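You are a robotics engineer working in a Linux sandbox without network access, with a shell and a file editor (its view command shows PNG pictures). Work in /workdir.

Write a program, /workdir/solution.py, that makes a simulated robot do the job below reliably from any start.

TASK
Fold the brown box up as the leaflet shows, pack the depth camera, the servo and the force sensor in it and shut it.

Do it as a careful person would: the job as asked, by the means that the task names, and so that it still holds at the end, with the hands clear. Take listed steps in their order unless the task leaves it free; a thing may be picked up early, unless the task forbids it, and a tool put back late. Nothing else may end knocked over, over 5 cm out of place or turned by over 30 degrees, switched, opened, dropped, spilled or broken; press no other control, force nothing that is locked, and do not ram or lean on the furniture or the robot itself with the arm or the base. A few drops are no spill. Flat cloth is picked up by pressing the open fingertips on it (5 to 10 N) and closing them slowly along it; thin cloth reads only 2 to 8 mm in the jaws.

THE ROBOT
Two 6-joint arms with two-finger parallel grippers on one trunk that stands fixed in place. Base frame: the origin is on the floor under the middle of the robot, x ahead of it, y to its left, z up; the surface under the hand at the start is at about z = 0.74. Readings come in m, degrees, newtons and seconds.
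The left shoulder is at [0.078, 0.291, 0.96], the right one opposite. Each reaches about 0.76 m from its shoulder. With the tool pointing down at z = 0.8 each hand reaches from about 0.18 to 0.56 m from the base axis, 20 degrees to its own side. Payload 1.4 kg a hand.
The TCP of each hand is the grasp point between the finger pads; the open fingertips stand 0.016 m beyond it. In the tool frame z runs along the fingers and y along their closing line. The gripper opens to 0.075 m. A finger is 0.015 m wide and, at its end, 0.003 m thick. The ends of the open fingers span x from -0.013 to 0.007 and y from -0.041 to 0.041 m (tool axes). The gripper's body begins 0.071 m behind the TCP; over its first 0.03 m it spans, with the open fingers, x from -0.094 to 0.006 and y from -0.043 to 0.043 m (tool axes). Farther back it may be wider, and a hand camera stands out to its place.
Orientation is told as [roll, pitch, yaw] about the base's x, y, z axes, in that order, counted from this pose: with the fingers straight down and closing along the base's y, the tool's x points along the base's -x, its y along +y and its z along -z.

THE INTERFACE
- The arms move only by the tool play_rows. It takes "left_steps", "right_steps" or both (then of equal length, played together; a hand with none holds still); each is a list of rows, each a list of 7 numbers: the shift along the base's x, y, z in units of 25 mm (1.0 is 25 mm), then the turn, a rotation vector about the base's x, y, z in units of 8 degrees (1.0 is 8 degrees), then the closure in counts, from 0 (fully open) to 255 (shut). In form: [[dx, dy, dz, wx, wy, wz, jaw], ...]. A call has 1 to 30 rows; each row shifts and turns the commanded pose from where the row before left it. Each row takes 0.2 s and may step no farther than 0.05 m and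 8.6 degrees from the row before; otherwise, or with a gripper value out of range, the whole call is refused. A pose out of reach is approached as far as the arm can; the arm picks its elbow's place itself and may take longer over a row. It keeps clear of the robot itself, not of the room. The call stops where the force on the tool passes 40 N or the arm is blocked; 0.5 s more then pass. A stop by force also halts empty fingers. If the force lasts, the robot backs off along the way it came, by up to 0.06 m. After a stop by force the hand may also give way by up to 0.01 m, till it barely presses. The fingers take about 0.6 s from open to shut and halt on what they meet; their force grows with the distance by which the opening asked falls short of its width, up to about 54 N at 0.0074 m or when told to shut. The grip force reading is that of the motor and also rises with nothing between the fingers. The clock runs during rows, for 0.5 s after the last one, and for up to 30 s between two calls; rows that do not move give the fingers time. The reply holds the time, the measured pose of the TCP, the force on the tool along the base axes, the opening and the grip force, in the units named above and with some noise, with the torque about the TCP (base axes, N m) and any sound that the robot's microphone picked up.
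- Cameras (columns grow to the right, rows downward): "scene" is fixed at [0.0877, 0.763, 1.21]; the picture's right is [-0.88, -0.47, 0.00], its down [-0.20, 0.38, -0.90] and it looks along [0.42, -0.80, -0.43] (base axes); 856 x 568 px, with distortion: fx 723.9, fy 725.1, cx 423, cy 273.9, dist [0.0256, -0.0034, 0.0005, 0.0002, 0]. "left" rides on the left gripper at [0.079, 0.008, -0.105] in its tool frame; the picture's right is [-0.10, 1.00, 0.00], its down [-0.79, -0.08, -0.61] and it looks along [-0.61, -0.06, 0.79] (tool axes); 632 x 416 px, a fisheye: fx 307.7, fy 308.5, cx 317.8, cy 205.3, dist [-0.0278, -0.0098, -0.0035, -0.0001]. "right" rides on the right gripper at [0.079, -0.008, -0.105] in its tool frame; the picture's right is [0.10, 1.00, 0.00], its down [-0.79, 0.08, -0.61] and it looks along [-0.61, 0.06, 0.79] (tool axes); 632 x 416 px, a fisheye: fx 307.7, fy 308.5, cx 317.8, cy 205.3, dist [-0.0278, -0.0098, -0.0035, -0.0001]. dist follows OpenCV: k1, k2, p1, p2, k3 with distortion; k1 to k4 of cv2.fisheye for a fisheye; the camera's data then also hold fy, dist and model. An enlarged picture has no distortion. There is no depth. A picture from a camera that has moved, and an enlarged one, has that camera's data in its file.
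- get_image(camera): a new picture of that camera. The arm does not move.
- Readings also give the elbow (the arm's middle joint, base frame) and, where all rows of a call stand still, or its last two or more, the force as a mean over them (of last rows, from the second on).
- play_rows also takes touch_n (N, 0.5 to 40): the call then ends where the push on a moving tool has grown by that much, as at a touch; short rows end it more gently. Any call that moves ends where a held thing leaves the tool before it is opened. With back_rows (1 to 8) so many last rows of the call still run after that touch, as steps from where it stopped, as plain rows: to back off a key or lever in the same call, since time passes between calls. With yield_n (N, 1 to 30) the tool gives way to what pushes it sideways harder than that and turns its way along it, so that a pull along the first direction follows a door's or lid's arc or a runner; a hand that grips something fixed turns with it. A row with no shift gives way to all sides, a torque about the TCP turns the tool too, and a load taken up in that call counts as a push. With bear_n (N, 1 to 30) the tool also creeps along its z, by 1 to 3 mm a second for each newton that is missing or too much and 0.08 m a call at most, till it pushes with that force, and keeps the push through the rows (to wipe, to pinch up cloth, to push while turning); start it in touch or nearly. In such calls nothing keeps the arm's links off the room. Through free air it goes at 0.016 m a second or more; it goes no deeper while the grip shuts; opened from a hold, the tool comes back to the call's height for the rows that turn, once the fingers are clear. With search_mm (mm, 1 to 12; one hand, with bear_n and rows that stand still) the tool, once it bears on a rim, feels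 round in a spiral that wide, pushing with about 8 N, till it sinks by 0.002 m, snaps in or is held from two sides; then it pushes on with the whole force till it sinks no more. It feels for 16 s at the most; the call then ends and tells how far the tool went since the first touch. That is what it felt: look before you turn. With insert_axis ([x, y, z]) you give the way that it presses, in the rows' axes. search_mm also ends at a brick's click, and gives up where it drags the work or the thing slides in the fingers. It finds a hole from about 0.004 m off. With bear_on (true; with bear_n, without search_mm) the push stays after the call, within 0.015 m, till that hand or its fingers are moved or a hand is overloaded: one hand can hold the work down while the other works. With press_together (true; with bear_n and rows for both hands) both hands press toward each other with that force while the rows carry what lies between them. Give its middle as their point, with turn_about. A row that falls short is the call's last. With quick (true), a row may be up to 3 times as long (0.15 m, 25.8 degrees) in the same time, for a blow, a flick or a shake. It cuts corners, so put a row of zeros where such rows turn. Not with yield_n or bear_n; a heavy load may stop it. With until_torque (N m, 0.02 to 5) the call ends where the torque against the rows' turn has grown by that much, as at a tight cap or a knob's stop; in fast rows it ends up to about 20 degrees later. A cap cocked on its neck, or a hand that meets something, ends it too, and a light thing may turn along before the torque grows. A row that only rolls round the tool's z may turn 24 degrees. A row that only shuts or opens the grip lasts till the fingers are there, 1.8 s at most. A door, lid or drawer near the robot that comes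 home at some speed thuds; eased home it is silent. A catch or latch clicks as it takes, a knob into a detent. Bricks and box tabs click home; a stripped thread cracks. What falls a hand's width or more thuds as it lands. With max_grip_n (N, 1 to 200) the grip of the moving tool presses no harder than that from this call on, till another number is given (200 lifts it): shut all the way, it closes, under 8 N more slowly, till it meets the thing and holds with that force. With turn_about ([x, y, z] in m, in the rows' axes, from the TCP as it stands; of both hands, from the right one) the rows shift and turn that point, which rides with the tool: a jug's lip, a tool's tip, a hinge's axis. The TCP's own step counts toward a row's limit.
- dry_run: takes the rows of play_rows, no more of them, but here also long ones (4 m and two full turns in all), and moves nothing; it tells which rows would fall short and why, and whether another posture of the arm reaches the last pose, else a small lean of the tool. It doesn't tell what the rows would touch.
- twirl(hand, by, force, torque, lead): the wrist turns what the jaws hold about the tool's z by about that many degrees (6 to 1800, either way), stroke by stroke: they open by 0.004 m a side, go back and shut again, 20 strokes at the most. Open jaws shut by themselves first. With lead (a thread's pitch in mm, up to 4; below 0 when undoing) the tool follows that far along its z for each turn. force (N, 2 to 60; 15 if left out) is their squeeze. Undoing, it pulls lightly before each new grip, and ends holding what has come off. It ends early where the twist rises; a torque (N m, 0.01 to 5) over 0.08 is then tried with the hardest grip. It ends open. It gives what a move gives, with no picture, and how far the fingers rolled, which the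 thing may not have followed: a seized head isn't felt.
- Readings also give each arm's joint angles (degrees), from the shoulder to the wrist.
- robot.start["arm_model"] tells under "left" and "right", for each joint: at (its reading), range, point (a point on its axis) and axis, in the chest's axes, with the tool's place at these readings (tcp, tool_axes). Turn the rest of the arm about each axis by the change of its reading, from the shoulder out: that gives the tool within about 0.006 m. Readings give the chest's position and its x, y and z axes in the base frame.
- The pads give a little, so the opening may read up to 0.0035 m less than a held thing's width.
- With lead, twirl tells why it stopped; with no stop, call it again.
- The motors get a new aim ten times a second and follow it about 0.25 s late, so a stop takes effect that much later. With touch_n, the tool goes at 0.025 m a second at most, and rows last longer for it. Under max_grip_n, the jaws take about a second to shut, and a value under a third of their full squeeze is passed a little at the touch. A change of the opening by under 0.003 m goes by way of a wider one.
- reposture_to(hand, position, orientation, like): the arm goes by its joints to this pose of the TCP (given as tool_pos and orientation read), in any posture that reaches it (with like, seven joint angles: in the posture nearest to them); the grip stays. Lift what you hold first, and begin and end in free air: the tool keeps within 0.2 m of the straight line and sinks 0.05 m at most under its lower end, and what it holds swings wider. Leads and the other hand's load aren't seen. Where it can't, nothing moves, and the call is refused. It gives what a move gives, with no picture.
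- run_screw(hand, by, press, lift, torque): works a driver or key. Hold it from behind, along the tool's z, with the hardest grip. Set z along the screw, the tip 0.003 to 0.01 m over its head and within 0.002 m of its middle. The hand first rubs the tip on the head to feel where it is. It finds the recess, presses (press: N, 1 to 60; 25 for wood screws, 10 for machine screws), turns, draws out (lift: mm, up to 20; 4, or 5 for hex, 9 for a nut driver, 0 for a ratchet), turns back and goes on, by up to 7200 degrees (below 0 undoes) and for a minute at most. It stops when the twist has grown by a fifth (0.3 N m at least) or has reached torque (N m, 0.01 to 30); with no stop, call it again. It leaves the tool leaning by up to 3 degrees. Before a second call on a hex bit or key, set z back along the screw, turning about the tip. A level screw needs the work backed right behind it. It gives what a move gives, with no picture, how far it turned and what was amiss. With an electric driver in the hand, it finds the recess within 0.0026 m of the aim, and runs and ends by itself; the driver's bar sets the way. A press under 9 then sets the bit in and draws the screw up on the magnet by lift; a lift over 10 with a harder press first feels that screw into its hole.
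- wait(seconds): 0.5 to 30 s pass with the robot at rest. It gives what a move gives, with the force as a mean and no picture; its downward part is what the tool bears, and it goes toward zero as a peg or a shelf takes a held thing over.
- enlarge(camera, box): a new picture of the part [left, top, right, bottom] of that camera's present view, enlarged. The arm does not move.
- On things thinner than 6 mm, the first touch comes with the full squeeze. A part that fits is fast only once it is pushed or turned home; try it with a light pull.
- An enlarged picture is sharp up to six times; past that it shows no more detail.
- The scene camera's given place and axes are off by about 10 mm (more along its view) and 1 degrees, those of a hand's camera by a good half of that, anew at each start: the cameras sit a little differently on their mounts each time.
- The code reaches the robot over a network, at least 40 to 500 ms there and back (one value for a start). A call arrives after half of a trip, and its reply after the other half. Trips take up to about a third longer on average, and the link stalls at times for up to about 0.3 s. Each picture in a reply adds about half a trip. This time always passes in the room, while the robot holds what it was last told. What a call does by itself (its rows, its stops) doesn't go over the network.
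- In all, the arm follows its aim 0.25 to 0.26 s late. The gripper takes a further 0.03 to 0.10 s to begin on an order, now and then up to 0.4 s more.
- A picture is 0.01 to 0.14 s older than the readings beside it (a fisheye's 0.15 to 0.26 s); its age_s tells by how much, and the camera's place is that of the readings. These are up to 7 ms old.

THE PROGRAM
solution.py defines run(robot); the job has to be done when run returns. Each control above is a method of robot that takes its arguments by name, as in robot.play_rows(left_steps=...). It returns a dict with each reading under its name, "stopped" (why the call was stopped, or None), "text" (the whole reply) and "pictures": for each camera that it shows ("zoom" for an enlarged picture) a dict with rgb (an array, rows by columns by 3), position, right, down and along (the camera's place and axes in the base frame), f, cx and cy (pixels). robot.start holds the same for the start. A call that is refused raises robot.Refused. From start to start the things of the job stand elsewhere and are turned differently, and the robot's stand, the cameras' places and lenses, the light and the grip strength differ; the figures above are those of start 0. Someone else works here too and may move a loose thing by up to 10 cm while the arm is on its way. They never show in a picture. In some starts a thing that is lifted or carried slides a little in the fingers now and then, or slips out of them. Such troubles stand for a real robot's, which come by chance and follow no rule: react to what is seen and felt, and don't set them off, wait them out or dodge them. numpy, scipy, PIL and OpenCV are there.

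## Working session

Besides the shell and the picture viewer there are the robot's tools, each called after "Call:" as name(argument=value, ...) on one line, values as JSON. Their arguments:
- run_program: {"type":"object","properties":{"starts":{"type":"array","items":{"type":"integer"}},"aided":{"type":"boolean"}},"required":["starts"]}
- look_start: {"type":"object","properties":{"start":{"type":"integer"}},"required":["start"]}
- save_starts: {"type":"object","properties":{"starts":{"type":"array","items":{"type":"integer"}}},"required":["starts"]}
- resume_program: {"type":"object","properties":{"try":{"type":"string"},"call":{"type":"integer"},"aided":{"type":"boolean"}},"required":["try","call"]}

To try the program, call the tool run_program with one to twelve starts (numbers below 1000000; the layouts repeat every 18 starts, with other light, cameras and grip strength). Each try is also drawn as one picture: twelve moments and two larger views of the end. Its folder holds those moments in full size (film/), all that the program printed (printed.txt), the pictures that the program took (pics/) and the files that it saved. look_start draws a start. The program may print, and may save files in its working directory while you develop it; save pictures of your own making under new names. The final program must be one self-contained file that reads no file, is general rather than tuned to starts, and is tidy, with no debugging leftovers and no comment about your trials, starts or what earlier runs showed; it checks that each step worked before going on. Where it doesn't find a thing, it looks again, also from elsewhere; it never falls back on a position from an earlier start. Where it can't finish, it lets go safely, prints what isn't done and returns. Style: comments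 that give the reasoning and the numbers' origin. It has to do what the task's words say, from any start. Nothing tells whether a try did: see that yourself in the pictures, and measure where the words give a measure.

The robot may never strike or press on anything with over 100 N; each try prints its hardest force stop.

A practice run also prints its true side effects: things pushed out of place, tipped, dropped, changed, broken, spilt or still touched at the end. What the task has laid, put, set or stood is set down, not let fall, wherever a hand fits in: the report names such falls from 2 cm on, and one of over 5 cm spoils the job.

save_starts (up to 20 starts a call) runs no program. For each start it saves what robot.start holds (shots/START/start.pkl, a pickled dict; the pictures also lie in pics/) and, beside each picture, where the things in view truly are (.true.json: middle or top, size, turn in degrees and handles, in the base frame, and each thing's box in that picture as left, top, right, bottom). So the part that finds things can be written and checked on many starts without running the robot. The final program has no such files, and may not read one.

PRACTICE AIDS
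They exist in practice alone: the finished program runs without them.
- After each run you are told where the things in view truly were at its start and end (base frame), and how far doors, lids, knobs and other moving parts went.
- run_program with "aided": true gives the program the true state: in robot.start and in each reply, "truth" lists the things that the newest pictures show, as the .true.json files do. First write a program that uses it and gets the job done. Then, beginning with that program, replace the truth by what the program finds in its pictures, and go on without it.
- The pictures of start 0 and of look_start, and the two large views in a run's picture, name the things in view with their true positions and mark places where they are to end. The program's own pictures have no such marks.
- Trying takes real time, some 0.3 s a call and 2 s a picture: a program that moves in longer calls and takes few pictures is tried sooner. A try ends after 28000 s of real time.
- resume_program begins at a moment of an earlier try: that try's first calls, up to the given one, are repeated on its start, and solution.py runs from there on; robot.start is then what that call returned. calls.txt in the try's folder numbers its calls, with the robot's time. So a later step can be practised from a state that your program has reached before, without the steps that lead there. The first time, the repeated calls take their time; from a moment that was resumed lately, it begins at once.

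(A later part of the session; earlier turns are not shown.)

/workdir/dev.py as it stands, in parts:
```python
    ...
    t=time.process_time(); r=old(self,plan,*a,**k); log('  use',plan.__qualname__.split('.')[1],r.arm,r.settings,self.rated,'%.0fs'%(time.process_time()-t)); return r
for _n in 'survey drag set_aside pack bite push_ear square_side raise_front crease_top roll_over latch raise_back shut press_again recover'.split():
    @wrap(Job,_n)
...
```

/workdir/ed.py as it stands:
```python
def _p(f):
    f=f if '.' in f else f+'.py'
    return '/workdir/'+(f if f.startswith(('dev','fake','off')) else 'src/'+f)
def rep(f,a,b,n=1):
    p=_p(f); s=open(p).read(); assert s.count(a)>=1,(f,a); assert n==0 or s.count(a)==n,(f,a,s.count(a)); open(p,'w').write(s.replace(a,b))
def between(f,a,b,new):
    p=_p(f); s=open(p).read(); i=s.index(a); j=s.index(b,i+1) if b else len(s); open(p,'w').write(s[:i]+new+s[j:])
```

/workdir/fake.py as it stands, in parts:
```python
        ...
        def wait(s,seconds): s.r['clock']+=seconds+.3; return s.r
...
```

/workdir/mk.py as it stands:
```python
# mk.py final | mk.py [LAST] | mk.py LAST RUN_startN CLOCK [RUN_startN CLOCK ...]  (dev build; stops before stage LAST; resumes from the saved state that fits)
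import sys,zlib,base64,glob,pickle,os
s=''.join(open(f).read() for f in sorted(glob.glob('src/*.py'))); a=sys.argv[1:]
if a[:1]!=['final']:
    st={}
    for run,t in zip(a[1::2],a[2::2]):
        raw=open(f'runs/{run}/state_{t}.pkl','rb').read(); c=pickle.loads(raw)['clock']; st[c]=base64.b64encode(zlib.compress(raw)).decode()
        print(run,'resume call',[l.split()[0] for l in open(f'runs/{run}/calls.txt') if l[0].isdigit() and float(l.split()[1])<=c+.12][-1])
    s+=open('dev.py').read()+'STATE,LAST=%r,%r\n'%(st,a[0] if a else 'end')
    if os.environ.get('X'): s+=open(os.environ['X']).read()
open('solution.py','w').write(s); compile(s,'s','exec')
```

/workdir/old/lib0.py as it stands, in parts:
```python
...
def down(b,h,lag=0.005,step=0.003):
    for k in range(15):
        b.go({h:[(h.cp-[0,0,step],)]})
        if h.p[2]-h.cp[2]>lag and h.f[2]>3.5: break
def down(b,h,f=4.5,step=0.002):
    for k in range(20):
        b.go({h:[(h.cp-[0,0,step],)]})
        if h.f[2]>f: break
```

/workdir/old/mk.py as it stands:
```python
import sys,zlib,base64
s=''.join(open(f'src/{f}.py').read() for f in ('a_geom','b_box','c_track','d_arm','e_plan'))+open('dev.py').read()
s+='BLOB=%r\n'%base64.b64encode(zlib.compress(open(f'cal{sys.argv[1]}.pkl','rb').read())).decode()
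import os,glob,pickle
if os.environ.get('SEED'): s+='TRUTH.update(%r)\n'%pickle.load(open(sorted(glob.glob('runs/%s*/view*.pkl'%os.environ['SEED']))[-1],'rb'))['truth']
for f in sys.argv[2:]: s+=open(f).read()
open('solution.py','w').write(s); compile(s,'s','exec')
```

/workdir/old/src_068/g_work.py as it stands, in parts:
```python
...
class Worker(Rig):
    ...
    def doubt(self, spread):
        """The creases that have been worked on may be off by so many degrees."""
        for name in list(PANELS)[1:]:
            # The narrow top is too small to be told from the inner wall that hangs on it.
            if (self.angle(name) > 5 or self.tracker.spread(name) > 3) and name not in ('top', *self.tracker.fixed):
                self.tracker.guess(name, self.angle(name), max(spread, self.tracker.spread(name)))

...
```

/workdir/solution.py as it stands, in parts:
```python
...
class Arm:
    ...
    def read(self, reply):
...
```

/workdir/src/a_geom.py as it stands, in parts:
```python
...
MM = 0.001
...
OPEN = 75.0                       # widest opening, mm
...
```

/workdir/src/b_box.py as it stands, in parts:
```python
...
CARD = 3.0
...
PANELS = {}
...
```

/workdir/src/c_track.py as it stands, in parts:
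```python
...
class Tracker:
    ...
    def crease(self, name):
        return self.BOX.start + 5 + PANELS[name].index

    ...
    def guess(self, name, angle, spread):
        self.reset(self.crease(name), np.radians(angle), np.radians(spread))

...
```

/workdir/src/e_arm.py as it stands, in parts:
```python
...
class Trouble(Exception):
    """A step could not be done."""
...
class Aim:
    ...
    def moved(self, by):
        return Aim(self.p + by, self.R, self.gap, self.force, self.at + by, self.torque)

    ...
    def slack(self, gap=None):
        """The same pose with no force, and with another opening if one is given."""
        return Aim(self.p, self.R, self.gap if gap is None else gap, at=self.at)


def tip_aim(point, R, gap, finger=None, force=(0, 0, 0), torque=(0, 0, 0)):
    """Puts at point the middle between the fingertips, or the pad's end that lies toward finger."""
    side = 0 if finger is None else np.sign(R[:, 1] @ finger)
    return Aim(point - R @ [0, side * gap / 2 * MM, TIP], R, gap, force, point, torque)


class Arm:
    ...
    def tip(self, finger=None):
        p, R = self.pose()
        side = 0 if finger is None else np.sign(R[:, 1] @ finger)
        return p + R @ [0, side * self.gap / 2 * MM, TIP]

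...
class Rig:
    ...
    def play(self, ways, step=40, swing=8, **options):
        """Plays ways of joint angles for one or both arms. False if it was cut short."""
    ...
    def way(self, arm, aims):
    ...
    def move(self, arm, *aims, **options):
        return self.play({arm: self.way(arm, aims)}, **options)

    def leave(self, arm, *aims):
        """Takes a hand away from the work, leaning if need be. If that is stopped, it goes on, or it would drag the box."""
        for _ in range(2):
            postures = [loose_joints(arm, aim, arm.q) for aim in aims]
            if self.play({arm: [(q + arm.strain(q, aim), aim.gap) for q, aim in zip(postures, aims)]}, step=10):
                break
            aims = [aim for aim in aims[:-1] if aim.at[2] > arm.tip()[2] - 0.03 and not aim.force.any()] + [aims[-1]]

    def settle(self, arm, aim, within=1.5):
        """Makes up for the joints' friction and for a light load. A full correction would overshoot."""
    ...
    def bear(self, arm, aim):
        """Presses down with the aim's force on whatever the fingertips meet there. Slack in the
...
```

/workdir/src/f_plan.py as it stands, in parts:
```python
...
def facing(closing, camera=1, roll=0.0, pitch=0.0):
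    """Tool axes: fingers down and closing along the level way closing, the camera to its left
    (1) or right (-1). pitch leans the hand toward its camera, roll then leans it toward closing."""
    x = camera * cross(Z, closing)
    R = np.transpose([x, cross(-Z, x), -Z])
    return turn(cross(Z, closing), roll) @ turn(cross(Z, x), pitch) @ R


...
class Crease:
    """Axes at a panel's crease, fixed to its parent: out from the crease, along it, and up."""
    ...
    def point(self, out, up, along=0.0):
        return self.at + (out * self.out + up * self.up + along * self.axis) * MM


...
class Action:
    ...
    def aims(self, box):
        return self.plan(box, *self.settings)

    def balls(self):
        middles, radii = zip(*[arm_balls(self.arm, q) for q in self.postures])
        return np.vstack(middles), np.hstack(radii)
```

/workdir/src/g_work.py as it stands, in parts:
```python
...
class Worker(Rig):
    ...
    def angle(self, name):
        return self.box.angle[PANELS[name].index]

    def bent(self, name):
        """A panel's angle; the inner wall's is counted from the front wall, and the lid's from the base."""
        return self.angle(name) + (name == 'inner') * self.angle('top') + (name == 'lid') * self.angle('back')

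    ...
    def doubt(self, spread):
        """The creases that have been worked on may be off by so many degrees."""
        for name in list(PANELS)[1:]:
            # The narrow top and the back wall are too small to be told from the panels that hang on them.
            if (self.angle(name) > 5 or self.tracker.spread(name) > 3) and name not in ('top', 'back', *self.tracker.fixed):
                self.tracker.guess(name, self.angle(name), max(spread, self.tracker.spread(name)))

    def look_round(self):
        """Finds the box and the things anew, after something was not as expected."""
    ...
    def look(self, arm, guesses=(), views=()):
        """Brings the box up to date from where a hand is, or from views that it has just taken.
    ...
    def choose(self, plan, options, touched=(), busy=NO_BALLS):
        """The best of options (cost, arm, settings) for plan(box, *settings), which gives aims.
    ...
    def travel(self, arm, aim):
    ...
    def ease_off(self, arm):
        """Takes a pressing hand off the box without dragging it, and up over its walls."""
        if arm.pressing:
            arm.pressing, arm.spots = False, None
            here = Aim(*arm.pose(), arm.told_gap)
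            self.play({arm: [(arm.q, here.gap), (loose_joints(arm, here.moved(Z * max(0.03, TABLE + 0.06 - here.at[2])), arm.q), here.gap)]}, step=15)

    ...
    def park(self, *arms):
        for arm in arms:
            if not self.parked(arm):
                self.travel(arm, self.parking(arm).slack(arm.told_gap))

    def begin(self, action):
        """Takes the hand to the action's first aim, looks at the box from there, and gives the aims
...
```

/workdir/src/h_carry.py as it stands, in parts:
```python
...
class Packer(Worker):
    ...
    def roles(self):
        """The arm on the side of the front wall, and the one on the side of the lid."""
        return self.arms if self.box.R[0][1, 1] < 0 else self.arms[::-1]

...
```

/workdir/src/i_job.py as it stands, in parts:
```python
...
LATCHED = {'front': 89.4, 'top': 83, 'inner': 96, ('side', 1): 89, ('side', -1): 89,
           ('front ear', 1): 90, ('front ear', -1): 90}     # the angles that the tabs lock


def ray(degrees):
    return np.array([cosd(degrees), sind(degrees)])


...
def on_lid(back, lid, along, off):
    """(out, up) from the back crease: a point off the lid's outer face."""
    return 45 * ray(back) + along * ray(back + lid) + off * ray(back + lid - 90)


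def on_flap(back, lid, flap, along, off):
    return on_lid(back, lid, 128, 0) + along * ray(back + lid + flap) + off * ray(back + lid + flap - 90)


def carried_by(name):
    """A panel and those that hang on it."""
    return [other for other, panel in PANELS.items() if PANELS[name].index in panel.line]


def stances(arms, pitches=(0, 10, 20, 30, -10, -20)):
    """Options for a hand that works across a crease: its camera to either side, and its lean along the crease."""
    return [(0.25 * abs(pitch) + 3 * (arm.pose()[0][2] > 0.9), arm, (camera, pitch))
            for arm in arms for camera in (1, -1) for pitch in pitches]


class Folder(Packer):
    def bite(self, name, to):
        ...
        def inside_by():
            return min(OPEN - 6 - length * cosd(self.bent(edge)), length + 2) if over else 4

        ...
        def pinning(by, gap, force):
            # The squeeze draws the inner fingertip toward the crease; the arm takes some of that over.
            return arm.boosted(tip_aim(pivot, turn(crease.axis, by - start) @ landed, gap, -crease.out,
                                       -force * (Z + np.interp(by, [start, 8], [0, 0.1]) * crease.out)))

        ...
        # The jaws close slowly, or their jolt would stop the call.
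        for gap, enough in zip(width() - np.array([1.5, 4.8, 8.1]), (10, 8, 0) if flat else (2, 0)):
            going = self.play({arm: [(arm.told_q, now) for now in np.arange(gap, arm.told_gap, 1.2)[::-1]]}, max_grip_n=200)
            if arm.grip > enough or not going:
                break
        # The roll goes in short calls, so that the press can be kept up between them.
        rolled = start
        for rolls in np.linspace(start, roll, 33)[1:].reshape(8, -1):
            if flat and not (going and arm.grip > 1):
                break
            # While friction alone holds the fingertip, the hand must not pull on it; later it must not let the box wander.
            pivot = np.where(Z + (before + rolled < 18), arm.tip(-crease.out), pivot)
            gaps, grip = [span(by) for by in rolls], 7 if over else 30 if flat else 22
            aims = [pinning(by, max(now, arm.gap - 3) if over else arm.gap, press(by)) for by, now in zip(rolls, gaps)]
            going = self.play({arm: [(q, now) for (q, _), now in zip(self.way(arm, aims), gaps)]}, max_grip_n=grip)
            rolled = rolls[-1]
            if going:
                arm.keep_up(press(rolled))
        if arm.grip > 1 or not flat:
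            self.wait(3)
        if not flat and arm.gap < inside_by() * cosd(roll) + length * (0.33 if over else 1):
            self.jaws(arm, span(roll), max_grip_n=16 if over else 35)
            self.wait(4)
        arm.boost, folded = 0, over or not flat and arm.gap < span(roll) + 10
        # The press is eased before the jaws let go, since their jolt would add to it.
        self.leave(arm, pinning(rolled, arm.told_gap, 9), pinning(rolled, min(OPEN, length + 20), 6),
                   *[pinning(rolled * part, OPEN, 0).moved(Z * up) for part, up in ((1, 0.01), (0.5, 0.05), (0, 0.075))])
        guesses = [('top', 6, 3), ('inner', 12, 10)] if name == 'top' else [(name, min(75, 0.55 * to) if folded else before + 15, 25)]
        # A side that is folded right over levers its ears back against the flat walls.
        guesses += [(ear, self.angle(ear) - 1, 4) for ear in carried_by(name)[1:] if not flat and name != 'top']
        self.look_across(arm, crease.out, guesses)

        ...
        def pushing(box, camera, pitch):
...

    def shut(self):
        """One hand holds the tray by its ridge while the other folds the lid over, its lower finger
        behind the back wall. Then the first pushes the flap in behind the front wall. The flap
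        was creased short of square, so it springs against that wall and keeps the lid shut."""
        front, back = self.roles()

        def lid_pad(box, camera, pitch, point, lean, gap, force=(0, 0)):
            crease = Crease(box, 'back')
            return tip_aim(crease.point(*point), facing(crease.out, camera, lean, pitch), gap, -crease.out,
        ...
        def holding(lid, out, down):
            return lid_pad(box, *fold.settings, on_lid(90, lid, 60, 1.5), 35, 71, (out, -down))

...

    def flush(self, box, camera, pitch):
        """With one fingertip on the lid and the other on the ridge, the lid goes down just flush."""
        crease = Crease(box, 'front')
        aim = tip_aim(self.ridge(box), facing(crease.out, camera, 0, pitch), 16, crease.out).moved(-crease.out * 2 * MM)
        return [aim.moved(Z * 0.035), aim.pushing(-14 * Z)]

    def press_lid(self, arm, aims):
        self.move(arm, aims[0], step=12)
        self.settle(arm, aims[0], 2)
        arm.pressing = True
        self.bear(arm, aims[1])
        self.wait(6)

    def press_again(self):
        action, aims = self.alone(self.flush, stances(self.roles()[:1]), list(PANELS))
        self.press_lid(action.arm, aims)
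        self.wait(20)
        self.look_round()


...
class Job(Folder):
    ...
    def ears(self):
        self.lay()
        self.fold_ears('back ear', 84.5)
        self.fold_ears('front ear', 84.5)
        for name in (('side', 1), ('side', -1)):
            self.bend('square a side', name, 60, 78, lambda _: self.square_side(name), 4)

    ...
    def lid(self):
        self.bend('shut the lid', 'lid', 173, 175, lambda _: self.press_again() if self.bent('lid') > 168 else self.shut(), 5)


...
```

```bash
cd /workdir
python3 - <<'E'
from ed import *
between('i_job', "    def shut(self):", "    def flush(self", '''    def folding_lid(self, box, *stance):
        """Under the lid and over with it, till the lower finger is behind the back wall. That finger would dig in
        if it slid down the wall. So for the last aim, which takes the lid down, the hand turns about it."""
        wall, lid = self.angle('back'), self.angle('lid')
        lean = max(40, 100 - wall - lid)
        stops = [(on_lid(wall, lid, 150, 30), lean), (on_lid(wall, lid, 60, 14), lean), (on_lid(66, 8, 60, 5), 42, 0, (-2, 1)),
                 (on_lid(78, 10, 60, 5), 38, 0, (-2.5, 0)), (on_lid(90, 12, 60, 5), 32, 0, (-3, -1))]
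        stops += [(on_lid(90, lid, 60, off), lean, 71, (out, -3.5)) for lid, off, lean, out in (
            (24, 4, 28, -2), (35, 3, 28, -1.7), (45, 2.5, 28, -1.5), (58, 1.5, 30, -1.3))]
        stops += [((4, 32) + gap * ray(180 - lean), lean, gap, force) for lean, gap, force in (
            (34, 71, (-1, -3.5)), (34, 71, (-3, -3)), (20, 53, (-2.5, -7)))]
        return [at_lid(box, stance, *stop) for stop in stops]

    def tucking(self, box, *stance):
        """Onto the ridge, off it, and out to watch. On the flap's face a fingertip would slide up and push the lid down.
        So the finger's back takes the flap's edge along, and ends as a shoehorn just inside the ridge and just over it."""
        ridge = (self.ridge(box) - Crease(box, 'back').at) @ Crease(box, 'back').out / MM
        stops = [((ridge, 75), -35), ((ridge, 46), -35, 0, (0, -12)), ((ridge - 1, 50), -35), ((-178, 72), -25), ((-178, 90), -25)]
        lid = (self.angle('back'), self.angle('lid')) if self.angle('back') > 75 else (90, 64)
        for more, clear, under, lean, push in ((0, 12, 8, -4, 0), (0, 4, 8, -4, 0), (15, 4, 11, -8, 3), (30, 3, 12, -13, 3)):
            out, up = on_flap(*lid, self.angle('flap') + more, PANELS['flap'].length, CARD / 2)
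            stops.append(((min(out - clear, ridge + 4), max(up - under, 51)), lean, 0, (push, 0)))
        stops += [((ridge + 11, 51), -15, 0, (3, 0)), ((ridge - 12, 57), -15)]
        return [at_lid(box, stance, *stop) for stop in stops]

    def shut(self):
        """One hand holds the tray by its ridge while the other folds the lid over. Then the first tucks the flap in.
        That was creased short of square, so it springs against the front wall and keeps the lid shut."""
        front, back = self.roles()
        fold = self.choose(self.folding_lid, stances([back]), list(PANELS))
        tuck = self.choose(self.tucking, stances([front]), list(PANELS), fold.balls())
        self.park(back)
        self.tracker.guess('back', self.angle('back') - 4, 6)      # it sinks under the lid's weight
        _, hold, *aside, watch = self.begin(tuck)[:5]
        self.bear(front, hold)
        front.pressing = True
        out, (first, under, *over, holding, backing, lowering) = Crease(self.box, 'back').out, fold.aims(self.box)
        self.travel(back, first)
        self.settle(back, first)
        self.move(back, under, step=15, max_grip_n=200)
        self.move(back, *over, step=4)
        self.tracker.guess('back', 90, 2)
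        # The wings must have gone in by now, or the fingertip would have been held back.
        if (back.tip(-out) - over[-1].at)[2] > 10 * MM:
            self.move(back, *[aim.slack() for aim in (*over[-2::-1], under, first)], step=8)
            self.look(front, [('back', 55, 10), ('lid', 20, 12)])
            raise Trouble('the wings did not go in')
        front.pressing = False
        self.move(front, *aside, step=12)
        # The back hand stays over the lid till that is seen to stay down by itself: once it has
        # sprung open, its wings catch on the back ears.
        guesses = [('lid', 64, 8), ('flap', self.angle('flap'), 3)]
        for _ in range(4):
            self.move(back, holding, step=4)
            self.ease_off(front)
            self.move(front, watch, step=12)
            with suppress(Trouble):
                self.look(front, guesses)
            if self.bent('lid') > 172:
                break
            if self.bent('lid') > TUCKED or self.tuck_flap(tuck, backing, lowering):
                self.press_lid(front, self.flush(self.box, *tuck.settings))
            guesses = [('back', 87, 2), ('lid', 80, 8), ('flap', 62, 4)]
        self.move(back, holding.slack(OPEN).moved(0.05 * (Z + out)), step=8)
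        self.look_round()

    def tuck_flap(self, tuck, backing, lowering):
        """The shoehorn stays where it is till the lid is seen to have come down past it."""
        front, back = self.roles()
        before, touch, *sweep, horn, away = tuck.aims(self.box)[5:]
        self.move(front, before, step=8)
        self.settle(front, before)
        self.move(front, touch, step=4)
        self.play({front: self.way(front, [*sweep, horn]), back: self.way(back, [backing])}, step=3)
        for more in (0, 3, 6, 9):
            self.settle(front, horn.moved(Crease(self.box, 'back').out * more * MM), 2)
            self.move(back, lowering, step=2, swing=1.5)
            with suppress(Trouble):
                self.look(front, [('back', 87, 2), ('lid', 82, 6), ('flap', 93, 4)])
            if self.bent('lid') > TUCKED:
                break
            self.move(back, backing, step=4, swing=4)
        self.move(front, away, step=6)
        self.wait(3)
        return self.bent('lid') > TUCKED

''')
between('i_job', "    def flush(self", "    def press_again(self", '''    def flush(self, box, camera, pitch):
        """With one fingertip on the lid and the other on the ridge, the lid goes down just flush."""
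        out = Crease(box, 'back').out
        aim = tip_aim(self.ridge(box) + out * 2 * MM, facing(out, camera, 0, pitch), 16, -out)
        return [aim.moved(Z * 0.035), aim.pushing(-14 * Z)]

    def press_lid(self, arm, aims):
        """A lid that resists before it is nearly down isn't forced."""
        self.move(arm, aims[0], step=12)
        self.settle(arm, aims[0], 2)
        arm.pressing = True
        if self.move(arm, aims[1].slack().moved(Z * 7 * MM), step=5, touch_n=12):
            self.bear(arm, aims[1])
            self.wait(6)

''')
rep('i_job', "def carried_by(name):", '''def at_lid(box, stance, point, lean, gap=0, force=(0, 0)):
    """An aim for the end of the pad that is nearer the front wall. point and force are (out, up) from the back crease."""
    crease, (camera, pitch) = Crease(box, 'back'), stance
    return tip_aim(crease.point(*point), facing(crease.out, camera, lean, pitch), gap, -crease.out, np.array(force) @ [crease.out, Z])


def carried_by(name):''')
rep('i_job', "# the angles that the tabs lock\n", "# the angles that the tabs lock\nTUCKED = 167       # degrees from the base: a lid whose flap stands on the front wall gets to 164 only\n")
rep('i_job', "self.bent('lid') > 168 else", "self.bent('lid') > TUCKED else")
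rep('g_work', "The narrow top and the back wall are too small to be told from the panels that hang on them.", "The narrow top is too small to be told from the inner wall that hangs on it.")
rep('g_work', "('top', 'back', *self.tracker.fixed)", "('top', *self.tracker.fixed)")
rep('i_job', '''            if flat and not (going and arm.grip > 1):
                break
''', '''            # A panel that has come to be clamped between the pads would lock the hand if that rolled on.
            if arm.gap < 10 or flat and not (going and arm.grip > 1):
                break
''')
rep('i_job', "if not flat and arm.gap < inside_by()", "if not flat and 10 < arm.gap < inside_by()")
rep('i_job', '''            self.wait(3)
        if not flat and 10''', '''            self.wait(3 if arm.gap > 10 else 6)
        if not flat and 10''')
between('i_job', "        # The press is eased before", "        guesses = [('top', 6, 3)", '''        # Opening drives the lower fingertip into the table, so the press is eased first and the jaws go slowly.
        self.leave(arm, *[pinning(rolled, gap, 7) for gap in (arm.told_gap, *np.arange(arm.gap, length + 23, 7))],
                   *[pinning(rolled * part, OPEN, 0).moved(Z * up) for part, up in ((1, 0.01), (0.5, 0.05), (0, 0.075))])
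''')
rep('dev', "shut press_again", "shut tuck_flap press_again")
E
python3 mk.py; (python3 fake.py 4 2>&1 | tail -3) & python3 fake.py 11 2>&1 | tail -3; wait; for s in 4 11; do grep "use \(folding\|tucking\)" runs/fk_$s/log.txt; done; awk '/TUCK/{c++} c==1' runs/fk_4/log.txt | head -20 | cut -c1-100; grep -h -B1 "\. leave" runs/071_start7[3-6]/log.txt | grep "\. bite" | awk '{print $12}' | sort -n | tr '\n' ' '
```

```text
4 clock 1248 cpu 40 LIMIT 0 TRUNK 0 aside 2
11 clock 1261 cpu 50 LIMIT 0 TRUNK 0 aside 1
1034   use folding_lid right [-1 0] [0 20.1 22] 0s
1034   use tucking left [-1 0] [3 26.4 43] 0s
1055   use folding_lid left [1 0] [3 20.1 22] 0s
1055   use tucking right [1 0] [0 26.4 44.6] 0s
1071 TUCK_FLAP <Action object at 0x7f39fc97b930> <Aim object at 0x7f39fc608650> <Aim object at 0x7f3
1072    . tuck_flap l [-0 -89 75] [0 0 24] g 0 0 
1075    . tuck_flap l [0 -81 75] [0 0 24] g 0 0 
1078    . tuck_flap l [-1 -45 55] [0 0 24] g 0 0 r [-1 43 51] [0 0 24] g 71 0 
1080    . settle l [-0 -52 53] [0 0 24] g 0 0 
1082    . settle l [-0 -54 53] [0 0 24] g 0 0 
1086    . tuck_flap r [-2 52 36] [0 0 24] g 53 0 
1088    . tuck_flap l [1 -88 56] [0 0 24] g 0 0 
1093    . press_lid l [0 -67 83] [0 0 24] g 16 0 
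1095    . settle l [0 -59 83] [0 0 24] g 16 0 
1096    . settle l [-0 -57 83] [0 0 24] g 16 0 
1099    . press_lid l [0 -56 55] [0 0 24] g 16 0 
1100    . bear l [0 -56 46] [0 0 24] g 16 0 
1101    . bear l [-6 -56 38] [0 0 24] g 16 0 
1109    . shut r [-1 48 47] [0 0 24] g 71 0 
1111    . ease_off l [-6 -56 68] [0 0 24] g 16 0 
1113    . shut l [0 -109 91] [0 0 24] g 0 0 
2.3 2.6 2.6 2.8 2.8 3 3 3.1 3.2 4.2 16.9 17.2 17.2 19.1 19.6 19.7 20 20 20.3 20.8 21 21.4 22.5 22.9 24.1 26.1 26.4 26.8 26.9 27.1 27.1 27.1 27.5 27.5 27.6 27.9 27.9 27.9 28 28.2 28.2 29.8 30.4 30.6 30.8 31 31.1 31.1 32.1 32.1 32.1 32.2 32.4 32.6 33 33.3 35.1 35.3 36.2 36.3 38.7 38.8 39 39.4 39.5 39.8 40.2 40.4 40.8 40.8 40.8 41 41.2 42.1 46.5 
```

```bash
cd /workdir && ls && wc -l src/*.py solution.py
```

```text
bt
cal11.pkl
cal2.pkl
cal6.pkl
cam.py
ct
dev.py
ed.py
fake.py
flatfit.py
kin.py
lay.py
lg
log.txt
lq
mk.py
mont.py
off.py
old
pics
prim.py
prim2.py
r2.py
r2a.py
r2c.py
r2d.py
r3.py
r3a.py
r3c.py
rall.py
rb.py
rthings.py
runs
rv.py
s1.py
sh1
shots
sm
solution.py
src
start0
t10.py
t11.py
t12.py
t13.py
t14.py
t15.py
t16.py
t17.py
t18.py
t19.py
t2.py
t20.py
t21.py
t4.py
t7.py
t8.py
t9.py
uses
v
x
   169 src/a_geom.py
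   145 src/b_box.py
   305 src/c_track.py
   125 src/d_room.py
   212 src/e_arm.py
   134 src/f_plan.py
   267 src/g_work.py
   224 src/h_carry.py
   631 src/i_job.py
  2304 solution.py
  4516 total
```

```bash
cd /workdir && python3 mk.py && python3 -c "import ast;ast.parse(open('solution.py').read())"
```

```text
(no output)
```

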